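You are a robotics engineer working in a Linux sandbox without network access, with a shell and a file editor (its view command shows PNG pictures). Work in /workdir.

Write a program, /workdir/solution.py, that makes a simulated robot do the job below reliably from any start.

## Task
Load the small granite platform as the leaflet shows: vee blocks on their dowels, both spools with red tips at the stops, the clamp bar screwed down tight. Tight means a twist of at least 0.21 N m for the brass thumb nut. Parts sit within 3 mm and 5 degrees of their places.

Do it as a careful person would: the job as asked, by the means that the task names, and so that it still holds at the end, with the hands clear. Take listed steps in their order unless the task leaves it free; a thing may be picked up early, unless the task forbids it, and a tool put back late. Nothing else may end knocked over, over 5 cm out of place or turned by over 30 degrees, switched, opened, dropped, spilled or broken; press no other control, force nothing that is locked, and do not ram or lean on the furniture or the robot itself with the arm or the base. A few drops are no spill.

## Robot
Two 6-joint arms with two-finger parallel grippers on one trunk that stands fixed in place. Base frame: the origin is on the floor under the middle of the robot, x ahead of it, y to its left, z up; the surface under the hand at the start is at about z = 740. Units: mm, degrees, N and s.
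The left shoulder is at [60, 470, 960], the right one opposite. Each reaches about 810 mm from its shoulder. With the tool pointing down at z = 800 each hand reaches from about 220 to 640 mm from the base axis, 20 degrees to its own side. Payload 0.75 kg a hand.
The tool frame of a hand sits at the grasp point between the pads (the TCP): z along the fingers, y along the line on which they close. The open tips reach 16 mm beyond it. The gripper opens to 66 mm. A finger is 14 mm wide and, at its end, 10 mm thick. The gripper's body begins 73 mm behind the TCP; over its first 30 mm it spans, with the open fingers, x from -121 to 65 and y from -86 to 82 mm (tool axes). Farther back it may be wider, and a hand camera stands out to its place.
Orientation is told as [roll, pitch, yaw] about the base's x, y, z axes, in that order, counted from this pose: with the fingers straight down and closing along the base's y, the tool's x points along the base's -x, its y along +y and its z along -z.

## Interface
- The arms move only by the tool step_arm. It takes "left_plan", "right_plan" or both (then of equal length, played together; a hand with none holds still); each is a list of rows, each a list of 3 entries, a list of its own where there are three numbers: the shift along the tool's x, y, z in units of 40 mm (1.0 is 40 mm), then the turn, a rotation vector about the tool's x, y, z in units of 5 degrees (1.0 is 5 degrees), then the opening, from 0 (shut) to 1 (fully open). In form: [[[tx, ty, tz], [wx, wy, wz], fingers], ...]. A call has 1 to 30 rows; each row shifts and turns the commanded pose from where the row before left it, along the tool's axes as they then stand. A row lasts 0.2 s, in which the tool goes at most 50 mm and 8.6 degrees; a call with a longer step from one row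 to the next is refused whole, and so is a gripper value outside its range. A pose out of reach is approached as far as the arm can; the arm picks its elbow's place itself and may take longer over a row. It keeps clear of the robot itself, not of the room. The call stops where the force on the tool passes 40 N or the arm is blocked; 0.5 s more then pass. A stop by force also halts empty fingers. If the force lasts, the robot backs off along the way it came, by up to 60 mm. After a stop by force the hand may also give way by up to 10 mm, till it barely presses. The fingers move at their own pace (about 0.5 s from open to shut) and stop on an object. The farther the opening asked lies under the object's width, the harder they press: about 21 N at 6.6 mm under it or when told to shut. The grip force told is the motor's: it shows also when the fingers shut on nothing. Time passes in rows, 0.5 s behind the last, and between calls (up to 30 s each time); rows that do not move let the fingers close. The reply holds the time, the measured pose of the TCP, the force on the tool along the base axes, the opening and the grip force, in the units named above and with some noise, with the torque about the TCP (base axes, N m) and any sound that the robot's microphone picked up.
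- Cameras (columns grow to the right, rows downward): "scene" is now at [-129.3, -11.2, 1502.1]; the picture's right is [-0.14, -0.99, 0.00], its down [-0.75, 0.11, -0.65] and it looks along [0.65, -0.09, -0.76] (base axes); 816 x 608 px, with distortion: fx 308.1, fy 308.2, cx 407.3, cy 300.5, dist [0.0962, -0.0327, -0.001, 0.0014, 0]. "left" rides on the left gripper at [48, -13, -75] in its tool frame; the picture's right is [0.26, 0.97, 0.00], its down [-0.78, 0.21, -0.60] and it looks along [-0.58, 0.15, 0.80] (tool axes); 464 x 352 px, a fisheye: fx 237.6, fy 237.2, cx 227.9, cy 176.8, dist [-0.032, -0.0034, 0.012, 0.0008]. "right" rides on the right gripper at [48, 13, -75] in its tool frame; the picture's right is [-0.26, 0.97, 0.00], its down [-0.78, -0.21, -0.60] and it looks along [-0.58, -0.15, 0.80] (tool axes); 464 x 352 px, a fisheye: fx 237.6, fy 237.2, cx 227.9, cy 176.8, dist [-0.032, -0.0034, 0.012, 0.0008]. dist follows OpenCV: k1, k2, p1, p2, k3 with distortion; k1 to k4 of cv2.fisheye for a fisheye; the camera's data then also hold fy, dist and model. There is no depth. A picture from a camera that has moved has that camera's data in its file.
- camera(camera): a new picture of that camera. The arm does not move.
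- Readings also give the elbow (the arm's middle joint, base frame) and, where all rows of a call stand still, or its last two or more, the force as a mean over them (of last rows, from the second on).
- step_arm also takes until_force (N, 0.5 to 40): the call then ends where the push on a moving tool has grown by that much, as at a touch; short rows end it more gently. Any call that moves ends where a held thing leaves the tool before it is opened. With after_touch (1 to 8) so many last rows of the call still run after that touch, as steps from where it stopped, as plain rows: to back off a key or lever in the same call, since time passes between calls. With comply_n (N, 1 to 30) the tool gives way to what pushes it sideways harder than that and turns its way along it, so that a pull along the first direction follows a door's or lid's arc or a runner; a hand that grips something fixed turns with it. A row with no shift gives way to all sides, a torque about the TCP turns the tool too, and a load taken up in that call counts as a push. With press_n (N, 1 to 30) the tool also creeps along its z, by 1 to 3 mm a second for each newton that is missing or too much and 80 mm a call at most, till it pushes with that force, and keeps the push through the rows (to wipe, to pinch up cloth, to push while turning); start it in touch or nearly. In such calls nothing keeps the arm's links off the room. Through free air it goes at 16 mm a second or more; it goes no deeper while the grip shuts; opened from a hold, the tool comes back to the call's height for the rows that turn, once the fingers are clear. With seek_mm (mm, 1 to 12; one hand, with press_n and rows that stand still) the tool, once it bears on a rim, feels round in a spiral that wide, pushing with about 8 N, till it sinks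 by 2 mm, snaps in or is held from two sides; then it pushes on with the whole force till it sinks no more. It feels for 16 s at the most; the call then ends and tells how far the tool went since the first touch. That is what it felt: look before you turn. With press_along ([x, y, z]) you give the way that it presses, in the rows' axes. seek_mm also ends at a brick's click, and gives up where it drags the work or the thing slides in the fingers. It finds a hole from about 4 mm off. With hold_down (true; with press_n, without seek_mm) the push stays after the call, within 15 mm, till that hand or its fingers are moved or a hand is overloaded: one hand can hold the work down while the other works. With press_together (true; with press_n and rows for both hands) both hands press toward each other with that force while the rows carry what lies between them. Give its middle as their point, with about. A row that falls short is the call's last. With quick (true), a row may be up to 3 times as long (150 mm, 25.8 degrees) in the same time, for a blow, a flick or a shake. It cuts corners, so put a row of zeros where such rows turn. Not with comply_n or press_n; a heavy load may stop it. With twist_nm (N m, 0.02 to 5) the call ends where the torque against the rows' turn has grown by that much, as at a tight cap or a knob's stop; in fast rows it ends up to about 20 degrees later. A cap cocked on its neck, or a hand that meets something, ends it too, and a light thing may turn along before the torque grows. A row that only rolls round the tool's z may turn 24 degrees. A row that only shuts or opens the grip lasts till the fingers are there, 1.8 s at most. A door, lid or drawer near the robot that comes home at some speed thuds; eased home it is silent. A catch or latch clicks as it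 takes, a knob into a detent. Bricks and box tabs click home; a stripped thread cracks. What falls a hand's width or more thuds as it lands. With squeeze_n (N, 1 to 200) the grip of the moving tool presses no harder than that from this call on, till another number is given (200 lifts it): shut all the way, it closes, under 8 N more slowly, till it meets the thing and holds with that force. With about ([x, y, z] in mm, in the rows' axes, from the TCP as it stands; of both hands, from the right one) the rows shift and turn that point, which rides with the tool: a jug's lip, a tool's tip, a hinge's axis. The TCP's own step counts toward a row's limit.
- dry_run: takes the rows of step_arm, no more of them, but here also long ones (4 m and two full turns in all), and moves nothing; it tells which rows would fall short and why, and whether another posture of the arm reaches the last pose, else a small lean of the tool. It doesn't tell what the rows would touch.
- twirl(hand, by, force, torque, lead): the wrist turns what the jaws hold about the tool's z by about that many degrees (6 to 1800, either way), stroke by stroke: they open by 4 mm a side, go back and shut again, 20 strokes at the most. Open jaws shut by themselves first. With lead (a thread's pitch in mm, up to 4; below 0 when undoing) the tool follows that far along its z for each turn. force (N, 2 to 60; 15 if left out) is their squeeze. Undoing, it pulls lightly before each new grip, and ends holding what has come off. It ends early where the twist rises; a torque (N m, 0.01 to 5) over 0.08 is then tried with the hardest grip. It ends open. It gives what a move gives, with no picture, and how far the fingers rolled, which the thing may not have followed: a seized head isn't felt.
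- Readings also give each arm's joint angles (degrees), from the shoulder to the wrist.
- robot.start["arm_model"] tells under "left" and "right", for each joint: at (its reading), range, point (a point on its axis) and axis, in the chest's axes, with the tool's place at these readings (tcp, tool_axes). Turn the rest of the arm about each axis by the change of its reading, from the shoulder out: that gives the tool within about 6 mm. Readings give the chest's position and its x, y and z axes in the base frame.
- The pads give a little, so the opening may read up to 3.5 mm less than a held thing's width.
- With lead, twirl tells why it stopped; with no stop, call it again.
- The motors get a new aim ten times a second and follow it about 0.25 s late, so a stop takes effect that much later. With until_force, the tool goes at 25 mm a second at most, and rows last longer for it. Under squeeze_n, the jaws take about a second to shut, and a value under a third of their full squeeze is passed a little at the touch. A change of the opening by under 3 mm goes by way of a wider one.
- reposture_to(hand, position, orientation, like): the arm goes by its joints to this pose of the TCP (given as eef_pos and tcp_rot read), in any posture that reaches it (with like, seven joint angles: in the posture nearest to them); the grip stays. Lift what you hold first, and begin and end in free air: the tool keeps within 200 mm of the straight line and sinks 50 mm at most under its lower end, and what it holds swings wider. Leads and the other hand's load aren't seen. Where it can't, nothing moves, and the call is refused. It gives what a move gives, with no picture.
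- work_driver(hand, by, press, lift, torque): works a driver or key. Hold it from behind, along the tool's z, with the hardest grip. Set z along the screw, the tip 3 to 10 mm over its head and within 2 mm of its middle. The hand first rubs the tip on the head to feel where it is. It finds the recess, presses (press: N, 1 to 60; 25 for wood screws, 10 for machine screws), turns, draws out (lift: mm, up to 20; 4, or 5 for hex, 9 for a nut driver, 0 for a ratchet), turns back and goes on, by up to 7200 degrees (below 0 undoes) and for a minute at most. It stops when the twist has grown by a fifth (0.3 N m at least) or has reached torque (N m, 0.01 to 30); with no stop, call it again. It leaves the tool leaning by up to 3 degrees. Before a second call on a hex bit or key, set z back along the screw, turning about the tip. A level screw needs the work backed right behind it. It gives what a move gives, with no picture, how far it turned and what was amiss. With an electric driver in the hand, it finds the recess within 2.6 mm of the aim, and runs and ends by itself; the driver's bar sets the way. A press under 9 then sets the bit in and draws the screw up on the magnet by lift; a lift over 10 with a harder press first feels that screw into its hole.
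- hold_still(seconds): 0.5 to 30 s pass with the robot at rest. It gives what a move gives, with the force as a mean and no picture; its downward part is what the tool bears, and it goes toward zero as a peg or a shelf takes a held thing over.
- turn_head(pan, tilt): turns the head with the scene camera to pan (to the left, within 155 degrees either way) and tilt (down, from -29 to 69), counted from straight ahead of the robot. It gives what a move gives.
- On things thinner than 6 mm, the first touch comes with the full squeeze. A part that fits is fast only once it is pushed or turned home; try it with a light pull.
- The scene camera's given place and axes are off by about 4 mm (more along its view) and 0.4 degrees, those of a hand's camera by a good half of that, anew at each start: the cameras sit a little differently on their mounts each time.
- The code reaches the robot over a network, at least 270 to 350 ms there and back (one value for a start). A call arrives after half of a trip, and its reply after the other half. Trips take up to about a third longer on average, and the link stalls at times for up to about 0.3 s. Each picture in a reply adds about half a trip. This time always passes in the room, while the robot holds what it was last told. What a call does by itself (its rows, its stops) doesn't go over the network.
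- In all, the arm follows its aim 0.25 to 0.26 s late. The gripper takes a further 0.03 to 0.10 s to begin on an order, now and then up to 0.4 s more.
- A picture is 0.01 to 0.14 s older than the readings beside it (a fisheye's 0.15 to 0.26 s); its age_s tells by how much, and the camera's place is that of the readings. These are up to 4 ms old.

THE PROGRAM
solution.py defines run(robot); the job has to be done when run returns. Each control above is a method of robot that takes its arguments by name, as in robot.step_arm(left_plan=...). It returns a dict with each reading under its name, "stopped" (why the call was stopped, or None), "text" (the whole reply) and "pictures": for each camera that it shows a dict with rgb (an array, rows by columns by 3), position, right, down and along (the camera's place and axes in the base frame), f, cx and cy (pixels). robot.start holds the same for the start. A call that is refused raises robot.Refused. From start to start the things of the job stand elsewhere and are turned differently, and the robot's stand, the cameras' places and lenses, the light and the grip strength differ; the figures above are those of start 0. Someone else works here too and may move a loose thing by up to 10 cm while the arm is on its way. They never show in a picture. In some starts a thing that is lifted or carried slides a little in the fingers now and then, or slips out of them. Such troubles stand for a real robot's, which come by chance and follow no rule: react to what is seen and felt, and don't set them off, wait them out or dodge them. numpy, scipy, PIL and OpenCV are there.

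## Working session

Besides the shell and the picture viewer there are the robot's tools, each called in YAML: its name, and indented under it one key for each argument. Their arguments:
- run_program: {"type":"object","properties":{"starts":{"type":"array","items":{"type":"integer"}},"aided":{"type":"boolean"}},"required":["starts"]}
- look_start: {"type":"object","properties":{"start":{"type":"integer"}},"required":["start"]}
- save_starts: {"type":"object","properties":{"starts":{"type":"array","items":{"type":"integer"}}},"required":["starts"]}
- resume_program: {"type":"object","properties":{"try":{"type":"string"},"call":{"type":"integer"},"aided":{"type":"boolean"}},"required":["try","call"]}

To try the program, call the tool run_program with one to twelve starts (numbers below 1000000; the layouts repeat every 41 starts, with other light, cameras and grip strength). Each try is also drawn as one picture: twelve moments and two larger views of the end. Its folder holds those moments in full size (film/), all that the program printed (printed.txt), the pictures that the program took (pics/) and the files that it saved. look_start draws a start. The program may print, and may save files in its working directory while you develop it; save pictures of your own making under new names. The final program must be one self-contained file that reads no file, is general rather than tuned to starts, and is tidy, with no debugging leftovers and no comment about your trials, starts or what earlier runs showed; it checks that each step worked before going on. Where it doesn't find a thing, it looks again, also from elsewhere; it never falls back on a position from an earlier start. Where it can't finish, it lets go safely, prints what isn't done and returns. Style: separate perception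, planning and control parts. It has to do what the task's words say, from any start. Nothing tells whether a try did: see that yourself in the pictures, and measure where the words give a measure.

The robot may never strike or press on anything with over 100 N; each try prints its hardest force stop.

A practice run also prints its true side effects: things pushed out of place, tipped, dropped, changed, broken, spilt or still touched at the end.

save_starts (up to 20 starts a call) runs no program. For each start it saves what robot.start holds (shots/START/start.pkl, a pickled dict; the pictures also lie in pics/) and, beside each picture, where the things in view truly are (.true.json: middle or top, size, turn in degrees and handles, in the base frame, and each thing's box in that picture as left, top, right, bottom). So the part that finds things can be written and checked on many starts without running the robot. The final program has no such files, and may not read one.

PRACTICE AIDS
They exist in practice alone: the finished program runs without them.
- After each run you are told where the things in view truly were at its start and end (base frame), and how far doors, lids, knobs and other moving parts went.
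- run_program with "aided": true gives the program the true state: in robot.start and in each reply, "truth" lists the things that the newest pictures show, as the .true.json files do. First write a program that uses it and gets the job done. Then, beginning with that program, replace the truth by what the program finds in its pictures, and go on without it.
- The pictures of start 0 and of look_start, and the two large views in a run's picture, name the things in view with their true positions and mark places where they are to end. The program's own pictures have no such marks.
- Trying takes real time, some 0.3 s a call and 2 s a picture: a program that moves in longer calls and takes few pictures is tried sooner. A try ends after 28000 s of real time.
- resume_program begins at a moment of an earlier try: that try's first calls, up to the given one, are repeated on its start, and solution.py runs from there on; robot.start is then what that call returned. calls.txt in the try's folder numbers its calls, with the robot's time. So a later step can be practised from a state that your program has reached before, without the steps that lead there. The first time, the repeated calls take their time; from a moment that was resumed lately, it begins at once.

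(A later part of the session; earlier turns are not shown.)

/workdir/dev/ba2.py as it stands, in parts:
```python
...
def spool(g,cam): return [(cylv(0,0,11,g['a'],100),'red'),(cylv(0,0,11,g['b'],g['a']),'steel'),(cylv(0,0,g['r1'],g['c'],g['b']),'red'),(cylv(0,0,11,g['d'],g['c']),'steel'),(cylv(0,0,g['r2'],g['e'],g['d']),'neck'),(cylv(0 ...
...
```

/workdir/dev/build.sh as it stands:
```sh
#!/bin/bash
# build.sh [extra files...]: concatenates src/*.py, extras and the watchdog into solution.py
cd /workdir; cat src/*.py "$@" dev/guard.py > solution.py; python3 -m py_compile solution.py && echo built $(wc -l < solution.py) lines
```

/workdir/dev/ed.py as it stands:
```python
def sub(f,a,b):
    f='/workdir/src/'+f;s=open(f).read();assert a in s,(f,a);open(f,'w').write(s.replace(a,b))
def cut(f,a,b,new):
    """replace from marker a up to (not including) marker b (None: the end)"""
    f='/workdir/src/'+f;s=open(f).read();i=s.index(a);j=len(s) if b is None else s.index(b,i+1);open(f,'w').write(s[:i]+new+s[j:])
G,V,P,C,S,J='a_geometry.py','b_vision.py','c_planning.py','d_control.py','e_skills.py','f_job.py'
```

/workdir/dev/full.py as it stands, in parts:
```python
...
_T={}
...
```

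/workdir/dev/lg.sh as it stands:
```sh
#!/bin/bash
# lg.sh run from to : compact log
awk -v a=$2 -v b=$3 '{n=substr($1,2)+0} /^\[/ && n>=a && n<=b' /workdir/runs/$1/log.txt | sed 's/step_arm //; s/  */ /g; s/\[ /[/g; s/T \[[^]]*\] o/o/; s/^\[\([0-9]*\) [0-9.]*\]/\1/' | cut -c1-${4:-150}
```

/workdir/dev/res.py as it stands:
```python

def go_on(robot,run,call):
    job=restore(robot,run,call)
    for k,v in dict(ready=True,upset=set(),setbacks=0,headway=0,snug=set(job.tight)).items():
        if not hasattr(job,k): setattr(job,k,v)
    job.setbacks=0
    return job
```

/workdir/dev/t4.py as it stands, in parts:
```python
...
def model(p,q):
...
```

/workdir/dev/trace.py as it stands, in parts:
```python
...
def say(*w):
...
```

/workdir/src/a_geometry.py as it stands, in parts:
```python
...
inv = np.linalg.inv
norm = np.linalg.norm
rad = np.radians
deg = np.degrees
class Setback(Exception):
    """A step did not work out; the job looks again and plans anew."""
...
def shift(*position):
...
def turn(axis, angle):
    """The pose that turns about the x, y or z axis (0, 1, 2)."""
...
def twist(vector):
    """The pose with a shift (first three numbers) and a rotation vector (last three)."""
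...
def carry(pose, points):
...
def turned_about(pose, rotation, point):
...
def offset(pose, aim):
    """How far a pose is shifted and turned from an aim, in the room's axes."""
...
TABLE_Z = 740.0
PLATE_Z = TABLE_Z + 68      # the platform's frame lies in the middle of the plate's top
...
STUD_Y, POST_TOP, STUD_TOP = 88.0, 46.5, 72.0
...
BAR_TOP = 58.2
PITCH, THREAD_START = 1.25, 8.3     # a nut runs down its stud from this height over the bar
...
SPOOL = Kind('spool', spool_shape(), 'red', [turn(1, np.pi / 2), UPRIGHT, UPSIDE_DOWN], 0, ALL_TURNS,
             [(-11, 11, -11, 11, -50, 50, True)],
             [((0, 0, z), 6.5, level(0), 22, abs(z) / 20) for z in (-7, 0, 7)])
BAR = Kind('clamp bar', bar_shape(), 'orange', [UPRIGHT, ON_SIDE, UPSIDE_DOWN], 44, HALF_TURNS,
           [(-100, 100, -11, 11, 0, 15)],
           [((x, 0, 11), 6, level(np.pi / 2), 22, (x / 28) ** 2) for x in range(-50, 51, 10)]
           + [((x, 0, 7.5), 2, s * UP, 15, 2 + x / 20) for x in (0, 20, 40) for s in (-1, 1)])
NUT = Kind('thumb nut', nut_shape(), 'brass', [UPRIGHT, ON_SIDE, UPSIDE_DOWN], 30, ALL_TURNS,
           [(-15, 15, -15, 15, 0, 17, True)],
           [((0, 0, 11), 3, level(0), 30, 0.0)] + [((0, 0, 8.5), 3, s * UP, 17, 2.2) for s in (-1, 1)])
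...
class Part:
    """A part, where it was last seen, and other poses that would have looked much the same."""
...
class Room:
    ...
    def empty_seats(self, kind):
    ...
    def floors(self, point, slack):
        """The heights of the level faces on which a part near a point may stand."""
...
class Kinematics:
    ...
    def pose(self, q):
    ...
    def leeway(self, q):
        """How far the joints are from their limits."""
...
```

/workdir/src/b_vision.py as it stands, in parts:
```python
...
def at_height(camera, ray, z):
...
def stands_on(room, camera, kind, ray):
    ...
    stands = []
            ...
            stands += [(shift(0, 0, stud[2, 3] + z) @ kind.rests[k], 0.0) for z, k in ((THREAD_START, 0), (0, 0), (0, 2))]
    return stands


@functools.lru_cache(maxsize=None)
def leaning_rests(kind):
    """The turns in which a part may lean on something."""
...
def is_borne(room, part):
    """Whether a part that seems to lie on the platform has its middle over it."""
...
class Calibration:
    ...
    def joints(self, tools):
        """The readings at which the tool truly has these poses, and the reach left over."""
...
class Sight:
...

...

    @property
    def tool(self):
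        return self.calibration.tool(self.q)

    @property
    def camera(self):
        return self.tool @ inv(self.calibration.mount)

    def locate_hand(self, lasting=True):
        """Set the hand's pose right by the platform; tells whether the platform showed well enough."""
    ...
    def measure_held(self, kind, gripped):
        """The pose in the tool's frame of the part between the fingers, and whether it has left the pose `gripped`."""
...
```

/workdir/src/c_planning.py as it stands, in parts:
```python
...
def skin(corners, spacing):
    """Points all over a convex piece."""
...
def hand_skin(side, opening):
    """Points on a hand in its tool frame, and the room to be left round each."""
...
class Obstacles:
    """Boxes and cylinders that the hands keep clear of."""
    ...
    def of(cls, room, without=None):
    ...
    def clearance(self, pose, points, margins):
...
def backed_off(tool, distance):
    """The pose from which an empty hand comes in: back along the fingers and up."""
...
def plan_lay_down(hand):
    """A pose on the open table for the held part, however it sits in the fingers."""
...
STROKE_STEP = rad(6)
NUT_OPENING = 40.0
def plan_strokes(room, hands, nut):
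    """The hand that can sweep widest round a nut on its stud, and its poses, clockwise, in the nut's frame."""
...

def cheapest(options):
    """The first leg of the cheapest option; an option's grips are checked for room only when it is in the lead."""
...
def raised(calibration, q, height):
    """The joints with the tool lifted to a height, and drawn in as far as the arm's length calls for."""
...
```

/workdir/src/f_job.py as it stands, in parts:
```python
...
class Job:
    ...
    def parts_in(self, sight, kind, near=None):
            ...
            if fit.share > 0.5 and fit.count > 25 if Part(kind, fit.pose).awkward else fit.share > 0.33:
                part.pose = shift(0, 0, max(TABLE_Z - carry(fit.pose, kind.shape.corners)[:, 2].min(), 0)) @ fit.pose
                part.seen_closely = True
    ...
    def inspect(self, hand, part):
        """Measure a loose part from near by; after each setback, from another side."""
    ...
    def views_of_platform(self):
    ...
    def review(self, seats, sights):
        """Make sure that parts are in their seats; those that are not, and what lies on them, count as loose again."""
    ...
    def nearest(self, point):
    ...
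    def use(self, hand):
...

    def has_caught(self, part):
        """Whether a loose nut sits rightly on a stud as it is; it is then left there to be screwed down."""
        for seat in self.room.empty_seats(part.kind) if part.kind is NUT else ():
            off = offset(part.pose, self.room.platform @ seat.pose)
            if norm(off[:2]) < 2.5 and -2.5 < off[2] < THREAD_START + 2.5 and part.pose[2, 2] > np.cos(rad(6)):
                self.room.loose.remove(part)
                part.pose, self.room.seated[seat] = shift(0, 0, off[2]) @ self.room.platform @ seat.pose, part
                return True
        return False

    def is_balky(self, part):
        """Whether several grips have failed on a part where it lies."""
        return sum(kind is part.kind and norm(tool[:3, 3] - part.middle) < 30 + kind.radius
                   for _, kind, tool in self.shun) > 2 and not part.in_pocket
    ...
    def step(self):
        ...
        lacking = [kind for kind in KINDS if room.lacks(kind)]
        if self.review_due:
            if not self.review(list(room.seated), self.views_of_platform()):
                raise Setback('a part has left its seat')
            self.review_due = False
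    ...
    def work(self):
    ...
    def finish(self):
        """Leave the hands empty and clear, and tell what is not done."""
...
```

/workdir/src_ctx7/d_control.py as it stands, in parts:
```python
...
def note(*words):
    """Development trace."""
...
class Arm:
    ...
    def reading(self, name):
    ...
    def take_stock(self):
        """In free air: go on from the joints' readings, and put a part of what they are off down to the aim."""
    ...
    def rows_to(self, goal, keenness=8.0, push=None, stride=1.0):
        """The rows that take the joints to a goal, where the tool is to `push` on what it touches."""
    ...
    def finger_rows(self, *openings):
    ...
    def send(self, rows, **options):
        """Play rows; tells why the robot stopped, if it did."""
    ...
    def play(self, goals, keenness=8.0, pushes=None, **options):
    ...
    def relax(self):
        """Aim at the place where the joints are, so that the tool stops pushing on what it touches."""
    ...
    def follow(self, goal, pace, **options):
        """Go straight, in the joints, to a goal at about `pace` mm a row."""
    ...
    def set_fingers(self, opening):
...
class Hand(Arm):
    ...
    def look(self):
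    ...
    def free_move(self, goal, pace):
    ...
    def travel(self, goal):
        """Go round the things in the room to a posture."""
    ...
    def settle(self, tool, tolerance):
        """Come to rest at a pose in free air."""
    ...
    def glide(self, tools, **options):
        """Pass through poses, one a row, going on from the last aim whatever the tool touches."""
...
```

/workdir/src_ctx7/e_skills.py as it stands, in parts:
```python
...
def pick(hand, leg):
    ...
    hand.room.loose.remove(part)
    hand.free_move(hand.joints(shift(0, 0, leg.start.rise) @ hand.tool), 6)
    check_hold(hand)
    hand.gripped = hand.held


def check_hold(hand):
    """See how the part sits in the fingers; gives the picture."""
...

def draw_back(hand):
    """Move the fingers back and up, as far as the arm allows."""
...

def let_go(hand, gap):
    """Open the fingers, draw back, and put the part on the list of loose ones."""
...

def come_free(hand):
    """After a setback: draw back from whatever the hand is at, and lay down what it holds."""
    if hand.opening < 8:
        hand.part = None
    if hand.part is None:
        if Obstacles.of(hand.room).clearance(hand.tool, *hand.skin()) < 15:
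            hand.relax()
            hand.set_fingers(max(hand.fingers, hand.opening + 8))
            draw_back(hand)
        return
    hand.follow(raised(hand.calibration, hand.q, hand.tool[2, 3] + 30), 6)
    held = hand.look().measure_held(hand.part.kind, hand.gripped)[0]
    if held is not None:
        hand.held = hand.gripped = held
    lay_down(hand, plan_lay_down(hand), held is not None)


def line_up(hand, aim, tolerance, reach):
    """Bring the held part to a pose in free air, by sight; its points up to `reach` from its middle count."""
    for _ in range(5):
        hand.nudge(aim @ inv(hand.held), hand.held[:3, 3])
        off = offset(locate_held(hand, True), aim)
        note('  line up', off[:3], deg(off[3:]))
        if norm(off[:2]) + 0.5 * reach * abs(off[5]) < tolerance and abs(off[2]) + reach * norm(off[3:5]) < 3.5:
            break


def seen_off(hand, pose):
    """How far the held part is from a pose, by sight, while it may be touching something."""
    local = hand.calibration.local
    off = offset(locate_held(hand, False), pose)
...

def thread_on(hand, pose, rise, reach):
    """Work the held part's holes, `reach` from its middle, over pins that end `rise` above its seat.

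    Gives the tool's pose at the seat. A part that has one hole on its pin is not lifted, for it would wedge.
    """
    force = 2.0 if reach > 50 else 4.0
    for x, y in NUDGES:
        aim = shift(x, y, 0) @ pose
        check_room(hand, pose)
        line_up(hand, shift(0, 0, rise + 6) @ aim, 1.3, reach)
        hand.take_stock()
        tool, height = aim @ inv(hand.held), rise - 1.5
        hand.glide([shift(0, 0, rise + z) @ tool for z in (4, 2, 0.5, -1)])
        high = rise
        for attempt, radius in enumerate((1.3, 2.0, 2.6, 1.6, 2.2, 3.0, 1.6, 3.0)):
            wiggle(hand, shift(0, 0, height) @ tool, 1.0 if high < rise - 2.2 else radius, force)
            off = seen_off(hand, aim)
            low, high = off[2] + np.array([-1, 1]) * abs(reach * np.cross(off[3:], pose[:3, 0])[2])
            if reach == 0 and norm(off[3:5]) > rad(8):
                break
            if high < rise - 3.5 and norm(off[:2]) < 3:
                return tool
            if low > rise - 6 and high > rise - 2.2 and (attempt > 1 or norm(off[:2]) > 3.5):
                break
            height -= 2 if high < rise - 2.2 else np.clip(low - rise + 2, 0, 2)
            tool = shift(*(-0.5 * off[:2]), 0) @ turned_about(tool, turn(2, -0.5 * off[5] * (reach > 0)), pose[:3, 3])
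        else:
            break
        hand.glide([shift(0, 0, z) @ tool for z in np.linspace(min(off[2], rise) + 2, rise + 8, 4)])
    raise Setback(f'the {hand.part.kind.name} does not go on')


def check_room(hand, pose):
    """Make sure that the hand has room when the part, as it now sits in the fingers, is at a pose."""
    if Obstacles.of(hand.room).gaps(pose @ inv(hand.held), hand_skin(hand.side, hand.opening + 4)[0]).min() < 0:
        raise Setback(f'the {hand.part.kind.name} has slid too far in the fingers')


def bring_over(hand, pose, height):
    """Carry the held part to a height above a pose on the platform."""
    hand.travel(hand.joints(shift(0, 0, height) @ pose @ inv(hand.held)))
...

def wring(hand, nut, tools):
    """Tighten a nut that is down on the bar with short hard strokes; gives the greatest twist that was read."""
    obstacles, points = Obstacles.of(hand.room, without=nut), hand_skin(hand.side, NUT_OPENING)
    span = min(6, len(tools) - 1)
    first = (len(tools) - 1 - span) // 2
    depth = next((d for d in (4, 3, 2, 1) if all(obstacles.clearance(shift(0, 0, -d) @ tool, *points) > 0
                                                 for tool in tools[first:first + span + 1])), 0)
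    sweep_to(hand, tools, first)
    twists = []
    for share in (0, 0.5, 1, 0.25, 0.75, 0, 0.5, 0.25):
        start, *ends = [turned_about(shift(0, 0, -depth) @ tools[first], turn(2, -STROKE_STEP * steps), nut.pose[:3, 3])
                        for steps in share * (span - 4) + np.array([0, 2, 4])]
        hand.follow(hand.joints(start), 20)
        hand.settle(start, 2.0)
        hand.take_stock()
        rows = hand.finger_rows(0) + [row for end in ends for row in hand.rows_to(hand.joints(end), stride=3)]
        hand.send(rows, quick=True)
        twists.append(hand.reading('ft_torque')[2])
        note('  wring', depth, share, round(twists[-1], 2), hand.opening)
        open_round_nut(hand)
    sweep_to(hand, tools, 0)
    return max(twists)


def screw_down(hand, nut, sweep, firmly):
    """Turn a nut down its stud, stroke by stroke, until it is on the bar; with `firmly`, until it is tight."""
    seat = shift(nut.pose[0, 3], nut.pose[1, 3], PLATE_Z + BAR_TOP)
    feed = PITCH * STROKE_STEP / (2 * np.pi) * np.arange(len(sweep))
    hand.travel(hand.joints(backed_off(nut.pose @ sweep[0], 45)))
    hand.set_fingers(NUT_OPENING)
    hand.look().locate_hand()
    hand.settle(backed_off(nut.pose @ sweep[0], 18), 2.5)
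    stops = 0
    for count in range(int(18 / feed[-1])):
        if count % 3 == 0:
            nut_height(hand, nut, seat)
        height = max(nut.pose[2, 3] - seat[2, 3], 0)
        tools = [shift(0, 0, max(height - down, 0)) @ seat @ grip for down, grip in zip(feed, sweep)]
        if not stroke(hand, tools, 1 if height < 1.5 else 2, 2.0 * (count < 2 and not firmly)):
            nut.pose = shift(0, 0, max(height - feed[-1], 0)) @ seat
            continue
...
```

View /tmp/v21.png

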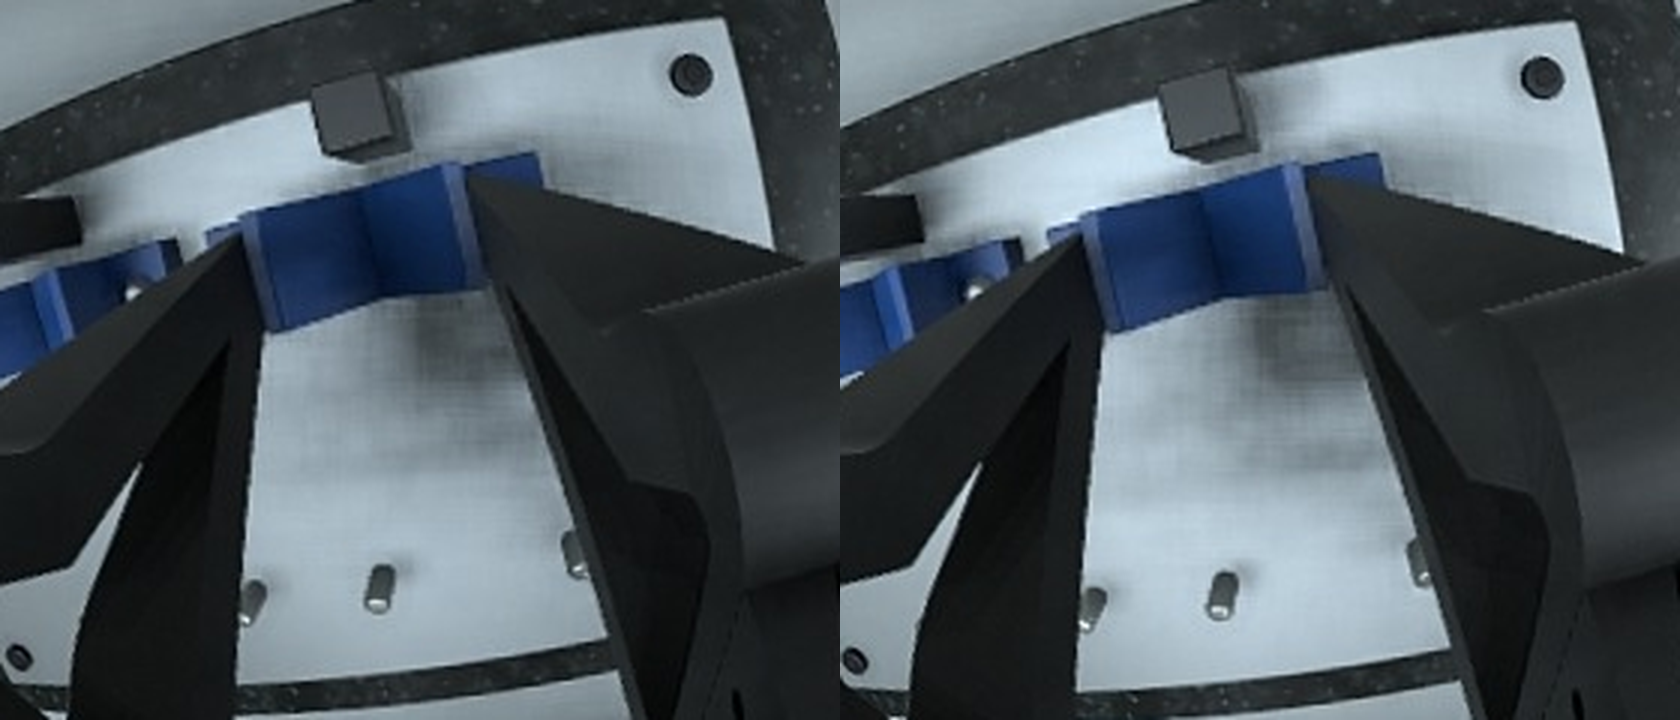

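```bash
cd /workdir; rm -rf src_ctx8; cp -r src src_ctx8; cat > /tmp/e1.py <<'EOF'
import sys; sys.path.insert(0,'dev')
from ed import *
# --- bar threading
cut(S,"def thread_on(","def check_room(",'''def thread_on(hand, pose, rise, reach):
    """Work the held part's holes, `reach` from its middle, over pins that end `rise` above its seat.

    Gives the tool's pose at the seat. A part that has one hole on its pin would wedge if it were simply lifted:
    it is levelled first.
    """
    force, plunge = (2.0, 4.0) if reach > 50 else (4.0, 2.0)
    for x, y in NUDGES:
        aim = shift(x, y, 0) @ pose
        check_room(hand, pose)
        line_up(hand, shift(0, 0, rise + 6) @ aim, 1.3, reach)
        hand.take_stock()
        tool, height = aim @ inv(hand.held), rise - 1.5
        hand.glide([shift(0, 0, rise + z) @ tool for z in (4, 2, 0.5, -1)])
        low = high = rise
        for attempt, radius in enumerate((1.3, 2.0, 2.6, 1.6, 2.2, 3.0, 1.6, 3.0)):
            caught, askew = high < rise - 2.2, high - low > 11
            wiggle(hand, shift(0, 0, height) @ tool, 1.0 if caught or askew else radius, 0 if askew else force)
            off = seen_off(hand, aim)
            pitch = off[3:] @ pose[:3, 1]
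            low, high = off[2] + np.array([-1, 1]) * abs(reach * pitch)
            if reach == 0 and norm(off[3:5]) > rad(8):
                break
            if high < rise - 3.5 and norm(off[:2]) < 3:
                return tool
            if low > rise - 6 and high > rise - 2.2 and (attempt > 1 or norm(off[:2]) > 3.5):
                break
            if high - low > 11:
                tool = turned_about(tool, twist(np.r_[0, 0, 0, -0.8 * pitch * pose[:3, 1]]), pose[:3, 3])
                height = min(height + 0.25 * (high - low), rise + 4)
            else:
                height -= plunge if high < rise - 2.2 else np.clip(low - rise + 2, 0, 2)
            tool = shift(*(-0.5 * off[:2]), 0) @ turned_about(tool, turn(2, -0.5 * off[5] * (reach > 0)), pose[:3, 3])
        else:
            break
        hand.glide([shift(0, 0, z) @ tool for z in np.linspace(min(off[2], rise) + 2, rise + 8, 4)])
    raise Setback(f'the {hand.part.kind.name} does not go on')


''')
cut(S,"def draw_back(","def let_go(",'''def withdraw(hand, tools):
    """Pass through poses that lead away from things or, where the arm cannot take them, just go up."""
    q, left = hand.calibration.joints(np.array(tools))
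    if ((left > 3) & (hand.model.leeway(q) > rad(-1))).all():
        return hand.play(list(q))
    return hand.follow(raised(hand.calibration, hand.q, hand.tool[2, 3] + 40), 8)


def draw_back(hand):
    """Move the fingers back and up."""
    withdraw(hand, [backed_off(hand.tool, distance) for distance in (2, 5, 10, 18, 30, 45)])


''')
cut(S,"def come_free(","def line_up(",'''def come_free(hand):
    """After a setback: draw back from whatever the hand is at, and lay down what it holds.

    A part that is wedged on a pin is let go where it is.
    """
    if hand.part is not None and hand.opening > 8:
        tool, before = hand.tool, Part(hand.part.kind, hand.tool @ hand.held)
        hand.relax()
        stopped = withdraw(hand, [shift(0, 0, z) @ tool for z in range(3, 31, 3)])
    if hand.opening < 8:
        hand.part = None
    if hand.part is None:
        if Obstacles.of(hand.room).clearance(hand.tool, *hand.skin()) < 15:
            hand.relax()
            hand.set_fingers(max(hand.fingers, hand.opening + 8))
            draw_back(hand)
        return
    held = hand.look().measure_held(hand.part.kind, hand.gripped)[0]
    if held is not None:
        hand.held = hand.gripped = held
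    risen = Part(before.kind, hand.tool @ hand.held).bottom - before.bottom
    note('  risen', risen, stopped)
    if before.on_platform and before.bottom < PLATE_Z + STUD_TOP and (stopped or risen < 8):
        hand.follow(hand.joints(tool), 6)
        let_go(hand, 3.5)
    else:
        lay_down(hand, plan_lay_down(hand), held is not None)


''')
sub(S,'''    hand.free_move(hand.joints(shift(0, 0, leg.start.rise) @ hand.tool), 6)
    check_hold(hand)
    hand.gripped = hand.held
''','''    hand.free_move(hand.joints(shift(0, 0, leg.start.rise) @ hand.tool), 6)
    check_hold(hand)
    hand.gripped = hand.held
    if part.on_platform and Part(kind, hand.tool @ hand.held).bottom < part.bottom + 8:
        raise Setback(f'the {kind.name} does not come free')
''')
sub(G,'''    @property
    def in_pocket(self):''','''    @property
    def bottom(self):
        return carry(self.pose, self.kind.shape.corners)[:, 2].min()

    @property
    def in_pocket(self):''')
sub(J,"part.pose = shift(0, 0, max(TABLE_Z - carry(fit.pose, kind.shape.corners)[:, 2].min(), 0)) @ fit.pose",
      "part.pose = shift(0, 0, max(TABLE_Z - Part(kind, fit.pose).bottom, 0)) @ fit.pose")
# --- wring
cut(S,"def wring(",None,'''def wring(hand, nut, tools):
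    """Tighten a nut that is down on the bar with short hard strokes; gives the twists that were read, greatest first."""
    span = min(6, len(tools) - 1)
    first = (len(tools) - 1 - span) // 2
    deep = plan_deep_grip(hand, nut, tools[first:first + span + 1])
    sweep_to(hand, tools, first)
    twists = []
    for share in (0, 0.5, 1, 0.25, 0.75, 0, 0.5, 0.25):
        start, *ends = [turned_about(deep, turn(2, -STROKE_STEP * steps), nut.pose[:3, 3])
                        for steps in share * (span - 4) + np.array([0, 2, 4])]
        hand.follow(hand.joints(shift(0, 0, 2) @ start), 20)
        hand.settle(start, 2.0)
        hand.take_stock()
        rows = hand.finger_rows(0) + [row for end in ends for row in hand.rows_to(hand.joints(end), stride=3)]
        hand.send(rows, quick=True)
        twists.append(hand.reading('ft_torque')[2] * width_fits(hand, 30))
        note('  wring', round(deep[2, 3] - tools[first][2, 3], 1), share, round(twists[-1], 2), hand.opening, 'tilt', round(deg(np.arccos(-deep[2, 2]))))
        open_round_nut(hand)
        hand.glide([shift(0, 0, 3) @ hand.tool])
    sweep_to(hand, tools, 0)
    return sorted(twists, reverse=True)


def gets_tight(hand, nut, tools):
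    """Wring a nut; it is tight if it has borne far more than `TIGHT` several times, or then holds up a stroke."""
    twists = wring(hand, nut, tools)
    return twists[2] > 1.7 * TIGHT or twists[0] > TIGHT and stroke(hand, tools, 1, 0)


def screw_down(hand, nut, sweep, firmly):
    """Turn a nut down its stud, stroke by stroke, until it is on the bar; with `firmly`, until it is tight."""
    seat = shift(nut.pose[0, 3], nut.pose[1, 3], PLATE_Z + BAR_TOP)
    feed = PITCH * STROKE_STEP / (2 * np.pi) * np.arange(len(sweep))
    hand.travel(hand.joints(backed_off(nut.pose @ sweep[0], 45)))
    hand.set_fingers(NUT_OPENING)
    hand.look().locate_hand()
    hand.settle(backed_off(nut.pose @ sweep[0], 18), 2.5)
    stops, spare = 0, 1.5 * PITCH       # how far a nut may yet go once it looks as if it were down
    for count in range(int(18 / feed[-1])):
        if count % 3 == 0:
            nut_height(hand, nut, seat)
        height = max(nut.pose[2, 3] - seat[2, 3], 0)
        tools = [shift(0, 0, max(height - down, 0)) @ seat @ grip for down, grip in zip(feed, sweep)]
        spare -= feed[-1] * (height < 0.6)
        if not stroke(hand, tools, 1 if height < 1.5 else 2, 2.0 * (count < 2 and not firmly)) and spare > 0:
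            nut.pose = shift(0, 0, max(height - feed[-1], 0)) @ seat
            continue
        note('stroke', count, 'stopped', round(height, 1), round(spare, 2))
        if nut_height(hand, nut, seat) < 2 and (not firmly or gets_tight(hand, nut, tools)):
            draw_back(hand)
            return
        stops, spare = stops + 1, 0.5 * PITCH
        if stops > 2:
            break
    raise Setback('the nut does not get tight')
''')
sub(P,'''def cheapest(options):''','''def plan_deep_grip(hand, nut, tools):
    """The first pose of a sweep, with the fingers as far over the nut as they can go and stay clear of the bar."""
    obstacles, (points, margins) = Obstacles.of(hand.room, without=nut), hand_skin(hand.side, NUT_OPENING)
    margins = margins + 2.0 * (points[:, 2] > 5)
    for lift in range(4):
        deep = [shift(0, 0, lift) @ tool @ shift(0, 0, 4) for tool in tools]
        if all(obstacles.clearance(tool, points, margins) > 0 for tool in deep):
            return deep[0]
    return tools[0]


def cheapest(options):''')
# --- job
cut(J,"    def has_caught(","    def is_balky(",'''    def has_caught(self, part):
        """Whether a loose part sits rightly on its pins as it is; it is then left there."""
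        for seat in self.room.empty_seats(part.kind) if part.kind is not SPOOL else ():
            aim, is_nut = self.room.platform @ seat.pose, part.kind is NUT
            off = min((offset(part.pose @ twin, aim) for twin in part.kind.twins), key=lambda off: norm(off[3:]))
            turned = norm(off[3:5]) / 2 if is_nut else norm(off[3:])
            if norm(off[:2]) < 2.5 and -2.5 < off[2] < 2.5 + THREAD_START * is_nut and turned < rad(3):
                self.room.loose.remove(part)
                part.pose, self.room.seated[seat] = shift(0, 0, off[2] * is_nut) @ aim, part
                return True
        return False

''')
sub(J,'''        if self.review_due:
            if not self.review(list(room.seated), self.views_of_platform()):
''','''        unsure = [part for part in room.loose if part.on_platform and not part.seen_closely]
        if unsure and self.review_due:
            self.inspect(self.nearest(unsure[0].middle), unsure[0])
            unsure[0].seen_closely = True
        elif self.review_due:
            borne = [seat for spool in room.seated if spool.kind is SPOOL for seat in spool.rests_on]
            if not self.review([seat for seat in room.seated if seat not in borne], self.views_of_platform()):
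''')
sub(V,'''    return stands


@functools.lru_cache(maxsize=None)
def leaning_rests''','''    if kind is BAR and any(seat.kind is SPOOL for seat in room.seated):
        if PLATE_Z in room.floors(at_height(camera, ray, PLATE_Z + BAR_TOP), 0):
            stands.append((shift(0, 0, PLATE_Z + BAR_TOP - 15), 0.04))
    return stands


@functools.lru_cache(maxsize=None)
def leaning_rests''')
EOF
python3 /tmp/e1.py; sed -n 270,340p src/b_vision.py; grep -n "TRUE" runs/026_start6/log.txt | tail -4 | cut -c1-300; ls dev; tail -5 runs/027_start28/printed.txt; ls runs/027_start28/ck*
```

```text
    return (pose if score > 0.35 else shift(x + 100, y, TABLE_Z)) @ lean


def find_pallet(picture, platform, spools):
    """The pose of the dark pallet in the scene picture, or None; two `spools` in its pockets tell it best."""
    if len(spools) == 2 and 60 < norm(spools[0].middle - spools[1].middle) < 80:
        a, b = (spool.middle for spool in spools)
        pose = shift(*(a + b)[:2] / 2, TABLE_Z) @ turn(2, np.arctan2(*(a - b)[1::-1]))
        fallback = pose
    else:
        places = grid_of(np.arange(200, platform[0, 3] + 60, 11.0), np.arange(-400, 500, 11.0), TABLE_Z)
        places = places[(np.abs(places - platform[:3, 3])[:, :2] > [120, 180]).any(1)]
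        _, pose = search_pattern(picture, rim(90, 62, 17, 7), rim(66, 24, 30, 7), 0.5, places, rad(np.arange(0, 180, 15)))
        fallback = None
    seen = inv(picture.pose) @ pose
    fit = Fit(picture, PALLET, seen, [(PLATFORM, inv(picture.pose) @ platform)], seen,
              [8, 8, 0.01, 0.01, 0.01, 8], (5, 3, 2), 2.0)
    return picture.pose @ fit.pose if fit.share > 0.6 else fallback


def register_platform(picture, shape, guess, mount, others):
    """Fit the platform in a hand's picture whose camera pose may be several degrees off."""
    coarse = np.stack(np.meshgrid(*(np.arange(0, n, 2.0) for n in picture.size)), -1)
    hidden = np.isfinite(cast(others, picture.rays(coarse))[0]).reshape(coarse.shape[:2]) | ~picture.shows(coarse)
    hidden = cv2.resize(hidden.astype(np.uint8), tuple(picture.size), interpolation=cv2.INTER_NEAREST)
    tone = np.where(cv2.dilate(hidden, np.ones((9, 9))) > 0, 0, np.clip((picture.channels['light'] - 90) / 30, -1, 1))
    tone = cv2.GaussianBlur(tone.astype(np.float32), (0, 0), 2)
    points = carry(inv(mount) @ guess, np.r_[rim(62, 109, 0), rim(79, 128, -12), rim(100, 162, -12)])
    signs = np.repeat([1.0, -1.0, 0.5], len(points) // 3)
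    spread = np.r_[7, 7, 7, rad([3.5] * 3)]
    tries = np.random.default_rng(0).normal(size=(6000, 6))
    moved = np.einsum('nij,kj->nki', Rotation.from_rotvec(tries[:, 3:] * spread[3:]).as_matrix(), points)
    pixels = picture.pixels(carry(mount, moved + (tries * spread)[:, None, :3]))
    score = (picture.sample(tone, pixels) * picture.shows(pixels) * signs).mean(1) - 0.002 * (tries ** 2).sum(1)
    fits = []
    for k in np.argsort(-score)[:6]:
        start = mount @ twist(tries[k] * spread) @ inv(mount) @ guess
        fits.append(Fit(picture, shape, start, others, mount, [10, 10, 10, 4, 4, 4], (10, 7, 5, 3, 2), 4.0))
        if fits[-1].share > 0.75:
            break
    return max(fits, key=lambda fit: fit.share)


def find_mount(picture, tool, opening):
    """The tool's pose in its camera's frame, set right by where the picture shows the fingertips."""
    told = inv(picture.pose) @ tool
    fingers = Shape([(corners * [1, s, 1] + [0, s * opening / 2, 0], 'finger')
                     for s in (-1, 1) for corners in finger_pieces()])
    fit = Fit(picture, fingers, told, [], frame(told[:3, :3]), [2.5] * 3 + [0.3] * 3, (20, 14, 8, 5, 3, 2), 4.0)
    return shift(carry(fit.pose, PAD) - carry(told, PAD)) @ told if fit.share > 0.4 else None


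class Patch:
    """The picture round one spot, straightened, with the pixels of one paint at +1, hidden ones at 0, others at -1."""

    def __init__(self, picture, camera, spot, kind, others):
        self.kind, self.eye = kind, camera[:3, 3]
        self.half, distance = 56, norm(spot - self.eye)
        self.focal = distance * self.half / (1.9 * kind.radius + 14)
        ahead = unit(carry(inv(camera), spot))
        straight = least_turn([0, 0, 1.0], ahead)
        self.camera = camera @ straight
        steps = np.arange(-self.half, self.half + 1) / self.focal
        rays = unit(carry(straight, grid_of(steps, steps, 1.0)))
        pixels = picture.pixels(rays)
        paint = picture.sample(picture.mask(kind.paint).astype(np.float32), pixels) * 2 - 1
        hidden = ~picture.shows(pixels, 0) | (cast(others, rays)[0] < distance - 0.6 * kind.radius)
        self.image = np.where(hidden & (paint < 0), 0, paint).reshape(len(steps), -1).astype(np.float32)

    def pixels(self, points):
        seen = carry(inv(self.camera), points)
166:[86 215.0]         TRUE {name: blue vee block, centre: [264, 362, 961], yaw: 73, tilt: 0}
169:[87 220.3]         TRUE {name: blue vee block, centre: [471, 119, 941], yaw: -33, tilt: 24}
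172:[88 222.7]         TRUE {name: blue vee block, centre: [-72, 291, 141], yaw: -18, tilt: 123}
174:[89 225.2]         TRUE {name: blue vee block, centre: [167, 493, 9], yaw: -61, tilt: 90}
ba.py
ba0.pkl
ba1.pkl
ba2.pkl
ba2.py
base.py
build.sh
camlib.py
drops.py
e1.py
e2.py
e3.py
e4.py
e5.py
e6.py
ed.py
eng.py
exp.py
exp2.py
exp3.py
fing.py
full.py
grip.py
guard.py
kin.py
lg.sh
lib.py
mod.py
mont.py
obs.pkl
p.py
platdist.py
res.py
t1.py
t10.py
t11.py
t12.py
t13.py
t14.py
t15.py
t16.py
t17.py
t18.py
t19.py
t2.py
t20.py
t21.py
t22.py
t23.py
t24.py
t25.py
t26.py
t27.py
t28.py
t29.py
t3.py
t30.py
t31.py
t32.py
t33.py
t34.py
t35.py
t36.py
t4.py
t5.py
t6.py
t7.py
t8.py
t9.py
trace.py
views.py
x1.py
x2.py
x3.py
x4.py
x5.py
x6.py
x7.py
x8.py
x9.py
zoom.py
setback: a vee block is not to be found
setback: a vee block is not to be found
setback: a vee block is not to be found
not done: the far left vee block is not in place; the clamp bar is not in place; the left thumb nut is not in place; the right thumb nut is not in place
real 1922 cpu 264
runs/027_start28/ck_142.pkl
runs/027_start28/ck_170.pkl
runs/027_start28/ck_18.pkl
runs/027_start28/ck_225.pkl
runs/027_start28/ck_277.pkl
runs/027_start28/ck_330.pkl
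runs/027_start28/ck_333.pkl
runs/027_start28/ck_385.pkl
runs/027_start28/ck_396.pkl
runs/027_start28/ck_398.pkl
runs/027_start28/ck_428.pkl
runs/027_start28/ck_430.pkl
runs/027_start28/ck_460.pkl
runs/027_start28/ck_462.pkl
runs/027_start28/ck_92.pkl
```

```bash
cd /workdir; python3 - <<'EOF'
import sys; sys.path.insert(0,'dev')
from ed import *
sub(S,"    if before.on_platform and before.bottom < PLATE_Z + STUD_TOP and (stopped or risen < 8):",
"    at_pins = before.on_platform and is_borne(hand.room, before) and before.bottom < PLATE_Z + STUD_TOP\n    if at_pins and (stopped or risen < 8):")
EOF
cat > dev/audit.py <<'EOF'

def _nut_truth(nut):
    t=[x for x in _T.get('last',[]) if 'nut' in x['name']]
    t=[x for x in t if norm(np.array(x['centre'][:2])-nut.pose[:2,3])<25]
    return (t[0].get('yaw'),t[0]['centre'][2]) if t else None
_orn=open_round_nut
_cur=[None]
def open_round_nut(hand):
    _orn(hand)
    if _cur[0] is not None: note('   NUTYAW',_nut_truth(_cur[0]))
_sd=screw_down
def screw_down(hand,nut,sweep,firmly):
    _cur[0]=nut
    try: _sd(hand,nut,sweep,firmly)
    finally: _cur[0]=None
def audit(job):
    for seat in [s for s in job.room.seated if s.kind is NUT]:
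        nut=job.room.seated[seat]
        hand,sweep=plan_strokes(job.room,job.hands,nut);job.use(hand)
        tools=[nut.pose@g for g in sweep][:9]
        hand.travel(hand.joints(backed_off(tools[0],45)));hand.set_fingers(NUT_OPENING)
        hand.look().locate_hand();hand.settle(backed_off(tools[0],18),2.5)
        deep=plan_deep_grip(hand,nut,tools)
        tools=[turned_about(deep,turn(2,-STROKE_STEP*k),nut.pose[:3,3]) for k in range(len(tools))]
        for lim in (0.21,0.21,0.3):
            hand.settle(tools[0],2.0);hand.take_stock();hand.set_fingers(0);hand.look()
            a=_nut_truth(nut);t0=hand.reading('ft_torque')[2]
            rows=[r for t in tools[1:] for r in hand.rows_to(hand.joints(t),stride=0.45)]
            st=hand.send(rows[:30],twist_nm=lim);t1=hand.reading('ft_torque')[2];hand.look()
            say('AUDIT',seat.name,lim,'stopped' if st else 'through',round(t0,2),round(t1,2),a,_nut_truth(nut))
            _orn(hand);hand.glide([shift(0,0,3)@hand.tool]);sweep_to(hand,[shift(0,0,3)@t for t in tools],0)
        draw_back(hand)
_finish=Job.finish
def _fin(self):
    if len(self.tight)==2 and _T.get('last') is not None:
        try: audit(self)
        except Setback as e: say('audit setback',e)
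    _finish(self)
Job.finish=_fin
EOF
cat > dev/x1.py <<'EOF'

FORCE=dict(n=3,stud=1,yaw=1.6,deeper=5)
_wig=wiggle
def wiggle(hand,tool,radius,force):
    if hand.part.kind is BAR and FORCE['n']>0:
        FORCE['n']-=1
        tool=shift(0,0,-FORCE['deeper'])@turned_about(tool,turn(2,rad(FORCE['yaw'])),carry(hand.room.platform,[0,FORCE['stud']*STUD_Y,0]))
        if FORCE['n']==2: hand.glide([shift(0,0,z+FORCE['deeper'])@tool for z in (6,6,4,2)])
        radius=min(radius,1.5)
    _wig(hand,tool,radius,force)
def run(robot):
    job=go_on(robot,'027_start28',333)
    job.work();job.finish()
EOF
dev/build.sh dev/trace.py dev/full.py dev/res.py dev/audit.py dev/x1.py
```

```text
built 2632 lines
```

resume_program:
  try: "027_start28"
  call: 333
  aided: true

```text
start 28: the program ran to its end; ended at 1884 s after 493 calls; force stops 0; side effects: none; picture: runs/028_start28/film.png
truly, at the start (base frame, mm): blue vee block middle [510.0, 365.0, 755.0], turned 91.0 degrees; blue vee block middle [435.0, 99.0, 755.0], turned 31.0 degrees; blue vee block middle [682.0, 340.0, 755.0], turned 70.0 degrees; blue vee block middle [523.0, 256.0, 755.0], turned -122.0 degrees; red-tipped spool middle [461.0, -26.0, 803.0], turned -102.0 degrees; red-tipped spool middle [446.0, -94.0, 803.0], turned -102.0 degrees; orange clamp bar middle [538.0, -377.0, 747.0], turned -66.0 degrees; brass thumb nut middle [555.0, -236.0, 748.0], turned 62.0 degrees; brass thumb nut middle [338.0, -231.0, 748.0], turned -51.0 degrees; twin spool pallet middle [453.0, -60.0, 757.0], turned -102.0 degrees
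truly, at the end (base frame, mm): blue vee block middle [633.0, -78.0, 823.0], turned -90.0 degrees; blue vee block middle [557.0, -2.0, 823.0], turned 90.0 degrees; blue vee block middle [557.0, -78.0, 823.0], turned 90.0 degrees; blue vee block middle [633.0, -2.0, 823.0], turned -90.0 degrees; red-tipped spool middle [596.0, -2.0, 841.0], turned -90.0 degrees; red-tipped spool middle [596.0, -78.0, 841.0], turned 90.0 degrees; orange clamp bar middle [595.0, -39.0, 859.0], turned 90.0 degrees; brass thumb nut middle [595.0, -128.0, 875.0], turned -1.0 degrees; brass thumb nut middle [595.0, 48.0, 875.0], turned -176.0 degrees; new element middle [475.0, 730.0, 771.0], turned -90.0 degrees
[383 876.4] filled clamp bar
[419 957.4] filled left thumb nut
[518 1241.7] snug left thumb nut
[547 1323.7] filled right thumb nut
[633 1566.4] snug right thumb nut
[690 1664.4] tight left thumb nut
[751 1760.0] tight right thumb nut
[764 1790.6] AUDIT left thumb nut 0.21 stopped -0.11 -0.24 (-158.0, 875.0) (-158.0, 875.0)
[775 1802.4] AUDIT left thumb nut 0.21 stopped 0.04 -0.26 (-158.0, 875.0) (-158.0, 875.0)
[786 1817.5] AUDIT left thumb nut 0.3 through 0.0 0.34 (-158.0, 875.0) (-176.0, 875.0)
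[801 1847.8] AUDIT right thumb nut 0.21 stopped -0.02 -0.36 (-1.0, 875.0) (-1.0, 875.0)
[811 1859.2] AUDIT right thumb nut 0.21 stopped 0.11 -0.23 (-1.0, 875.0) (-1.0, 875.0)
[820 1870.2] AUDIT right thumb nut 0.3 stopped -0.05 -0.28 (-1.0, 875.0) (-1.0, 875.0)
The platform is loaded and both nuts are tight.
real 1669 cpu 106
```

```bash
cd /workdir; dev/lg.sh 028_start28 333 384 150 | grep -v "stock\|TRUE\|held" | tail -48; dev/lg.sh 028_start28 505 830 150 | grep "NUTYAW\|wring\|stroke\|AUDIT\| nut 0" | cut -c1-90
```

```text
338 . right 1 [512.5 -320.7 799.9] F [1.1 1.8 1. ] o 35.0 0.1 
339 pick clamp bar 20 share 0.94 190 [-0.2 1.4 -0.9] [0.4 0.3 0. ] [0.1 0.3 0.2]
340 . right 3 [520.2 -329.4 780.5] F [-7.2 -3.4 3.5] o 35.0 0.1 
341 pick clamp bar 0 share 0.88 207 [0.1 -1.3 -0.7] [-0.6 1. 0. ] [0. 0.1 0.1]
342 . right 3 [524.7 -338.6 761.3] F [-5.7 -3.7 2.5] o 35.0 0.0 
343 . right 3 [526.2 -338.7 760.7] F [-6.9 -3.6 4. ] o 21.4 24.0 
343 gripped 21.4 of 22 24.0
344 . right 3 [524.2 -339.4 772.9] F [6.3 3.5 -8.1] o 21.4 23.6 
346 . right 8 [524. -340.5 976.2] F [0.2 -0.5 -5.4] o 21.4 23.6 
347 . right 13 [320.9 -269.9 1000.5] F [6.7 4.1 1.5] o 21.4 22.9 
348 . right 16 [570.1 -84.6 972. ] F [-13.3 -6.6 -4. ] o 21.4 23.6 
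349 . right 4 [595.7 -72. 913.7] F [-13.8 -7. -2.2] o 21.4 23.9 
351 . right 2 [593.6 -72.7 896.4] F [3.6 2. 1.7] o 21.4 23.9 
352 line up [-1. -0.5 -4.4] [-0.5 0.4 0.3]
353 . right 1 [595.9 -71.7 899.5] F [1.8 0.2 -4.8] o 21.4 23.7 
354 line up [1.3 1.3 -0.9] [0.5 0.4 0.4]
355 . right 1 [594.3 -72.6 900.3] F [12.8 5.9 -3.6] o 21.4 23.5 
356 line up [-0.4 -0. -0.3] [0. 0.7 0.4]
357 . right 4 [593.8 -72.4 888.4] F [16.9 7.6 -2.3] o 21.4 23.7 
358 . right 4 [599.1 -71.8 897.1] F [-13.4 -6.3 -1. ] o 21.4 23.7 
359 . right 17 [596.7 -71.1 887.9] F [16.8 9. -1.5] o 21.4 23.9 
360 seen [1.8 -0.3 15.7] [-7.5 0.2 1. ] [16.8 9. -1.5]
361 . right 17 [595. -72.4 890.4] F [3.6 1.9 -4.3] o 21.8 23.7 
362 seen [-0. -0.3 19.3] [-8.1 0.4 1.8] [3.6 1.9 -4.3]
363 . right 17 [594.6 -74.4 888.3] F [2.7 0.8 -1.3] o 21.8 23.3 
364 seen [0.8 -0.7 20.3] [-4.4 0.6 1.4] [2.7 0.8 -1.3]
365 . right 17 [591.2 -75.4 886.5] F [-0.3 1. -3.5] o 21.6 24.1 
366 seen [-0.4 -0.6 19.7] [-3.1 -2.3 0.2] [-0.3 1. -3.5]
367 . right 17 [591.3 -75.1 885. ] F [13. 6.9 -6.9] o 21.7 24.2 
368 seen [-0.7 -0.7 17.2] [-4.1 -2. 0.4] [13. 6.9 -6.9]
369 . right 17 [591.1 -75.2 885.4] F [6.4 2. -2.2] o 21.6 23.7 
370 seen [-0. -1. 17.9] [-3.5 -1.8 -0.4] [6.4 2. -2.2]
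371 . right 17 [591.2 -75.1 878. ] F [13.6 4.9 0.3] o 21.6 23.9 
372 seen [0.2 -1.1 10.7] [-3.2 -0.7 -0.6] [13.6 4.9 0.3]
373 . right 17 [591.4 -75.6 868. ] F [7.6 1.9 0.6] o 21.4 23.5 
374 . right 17 [591.4 -74.5 865. ] F [8.5 -1.3 8.1] o 21.4 24.0 
375 . right 3 [591.4 -74.4 864.9] F [-5.6 -7.3 8.5] o 21.3 24.1 
376 . right 1 [591.3 -74.5 865. ] F [-6.2 -4.7 3.4] o 21.3 23.5 
377 . right 1 [591.3 -74.2 865.4] F [-5.2 -2.8 1.4] o 29.5 0.2 
378 . right 6 [591.9 -102. 904.2] F [11.8 4.5 -3.5] o 29.5 0.0 
379 seat clamp bar 0.88 123 140 [0.9 2.9 -0.4] [0.5 -0.4 -0.1] [0.1 0.4 0.1] False
380 . right 2 [593. -102. 937.8] F [0.1 0.5 -3.9] o 66.1 0.0 
381 . right 11 [548.6 -52.6 945.6] F [0.4 0.6 -4.2] o 66.1 0.0 
382 . right 2 [549.1 -54.3 923.5] F [1.5 1.6 3.2] o 66.1 0.1 
383 seat clamp bar 0.97 102 105 [0.6 0.3 -0. ] [0.1 0.1 -0.5] [0.5 0.4 0.5] True
383 filled clamp bar
383 CHECKPOINT step
384 . right 13 [302.1 -238.9 848.3] F [5.4 4.7 -2.3] o 66.1 0.0 
506 nut 0.76 115 [0.3 -0.3 0.5] expected 0.7
510 nut 0.74 113 [0. -0.4 0.4] expected 0.1
515 NUTYAW (-152.0, 875.0)
516 stroke 65 stopped 0.1 1.12
517 nut 0.8 111 [-0. -0.5 -0.2] expected 0.1
521 leg thumb nut right 0 20 right thumb nut 0.4
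527 pick thumb nut 0 share 0.94 131 [-0.1 0.1 0.5] [-0. -0.1 -0.3] [0.1 0.1 0.3]
547 seat right thumb nut 0.95 106 111 [-0.1 -0.2 -1.3] [-0.1 0.1 0.2] [0.3 0.2 0.5] True
552 nut 0.79 103 [-0.1 0.1 7. ] expected 8.3
557 nut 0.71 106 [-0.1 -0.1 7.7] expected 6.5
561 nut 0.64 97 [-0.3 -0.2 7.6] expected 7.2
565 nut 0.74 113 [-0.3 -0.1 6.9] expected 7.1
569 nut 0.7 106 [-0. -0. 6.4] expected 6.4
573 nut 0.73 111 [-0.1 -0.1 6. ] expected 5.9
577 nut 0.72 109 [-0.2 -0.2 5.9] expected 5.5
581 nut 0.68 103 [-0.2 -0.2 5.8] expected 5.4
585 nut 0.73 111 [-0.1 -0. 4.6] expected 5.3
589 nut 0.69 105 [-0.2 -0.1 4.4] expected 4.1
593 nut 0.69 104 [-0.2 -0.1 3.7] expected 3.9
597 nut 0.71 107 [-0.3 -0.1 3.9] expected 3.2
601 nut 0.75 113 [-0.2 -0.1 3. ] expected 3.4
605 nut 0.79 119 [-0.2 -0.1 2.8] expected 2.5
609 nut 0.78 120 [-0.2 -0. 2.5] expected 2.3
613 nut 0.78 118 [-0.2 -0.1 2.1] expected 2.0
617 nut 0.76 115 [-0.2 -0.2 2. ] expected 1.6
621 nut 0.74 112 [-0.3 -0.2 1.8] expected 1.5
625 nut 0.79 120 [-0.2 -0. 0.7] expected 1.3
630 NUTYAW (1.0, 875.0)
631 stroke 56 stopped 0.3 1.54
632 nut 0.88 116 [-0.2 -0.1 0.2] expected 0.3
639 nut 0.83 109 [0.5 -0.2 -0.4] expected -0.2
643 NUTYAW (-157.0, 875.0)
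644 stroke 0 stopped 0 1.75
645 nut 0.78 102 [0. -0.4 -0.4] expected -0.4
650 wring -1.8 0 0.18 29.1 tilt 45
652 NUTYAW (-157.0, 875.0)
655 wring -1.8 0.5 0.46 28.6 tilt 45
657 NUTYAW (-157.0, 875.0)
660 wring -1.8 1 0.39 29.1 tilt 45
662 NUTYAW (-157.0, 875.0)
665 wring -1.8 0.25 0.11 29.3 tilt 45
667 NUTYAW (-157.0, 875.0)
670 wring -1.8 0.75 0.49 29.1 tilt 45
672 NUTYAW (-157.0, 875.0)
675 wring -1.8 0 0.18 29.2 tilt 45
677 NUTYAW (-158.0, 875.0)
680 wring -1.8 0.5 0.43 28.8 tilt 45
682 NUTYAW (-158.0, 875.0)
685 wring -1.8 0.25 0.21 28.9 tilt 45
687 NUTYAW (-158.0, 875.0)
696 nut 0.85 110 [-0. 0. -0.] expected 0.2
700 NUTYAW (1.0, 875.0)
701 stroke 0 stopped 0 1.71
702 nut 0.9 119 [-0.2 -0.2 -0.1] expected -0.0
707 wring -2.3 0 0.24 29.1 tilt 35
709 NUTYAW (0.0, 875.0)
712 wring -2.3 0.5 0.14 28.8 tilt 35
714 NUTYAW (0.0, 875.0)
717 wring -2.3 1 0.51 29.0 tilt 35
719 NUTYAW (0.0, 875.0)
722 wring -2.3 0.25 0.19 28.9 tilt 35
724 NUTYAW (0.0, 875.0)
727 wring -2.3 0.75 0.3 28.7 tilt 35
729 NUTYAW (0.0, 875.0)
732 wring -2.3 0 0.17 29.3 tilt 35
734 NUTYAW (0.0, 875.0)
737 wring -2.3 0.5 0.1 29.0 tilt 35
739 NUTYAW (-1.0, 875.0)
742 wring -2.3 0.25 0.16 29.1 tilt 35
744 NUTYAW (-1.0, 875.0)
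749 NUTYAW (-1.0, 875.0)
754 seat left thumb nut 0.78 35 45 [0.1 0.5 1.2] [-0.1 0.8 -0.1] [1.2 1.3 0.9] True
754 seat right thumb nut 0.75 80 106 [0.1 -0.2 0.4] [0.5 -0.8 0.2] [0.6 0.2 0.4] True
764 AUDIT left thumb nut 0.21 stopped -0.11 -0.24 (-158.0, 875.0) (-158.0, 875.0)
775 AUDIT left thumb nut 0.21 stopped 0.04 -0.26 (-158.0, 875.0) (-158.0, 875.0)
786 AUDIT left thumb nut 0.3 through 0.0 0.34 (-158.0, 875.0) (-176.0, 875.0)
801 AUDIT right thumb nut 0.21 stopped -0.02 -0.36 (-1.0, 875.0) (-1.0, 875.0)
811 AUDIT right thumb nut 0.21 stopped 0.11 -0.23 (-1.0, 875.0) (-1.0, 875.0)
820 AUDIT right thumb nut 0.3 stopped -0.05 -0.28 (-1.0, 875.0) (-1.0, 875.0)
```

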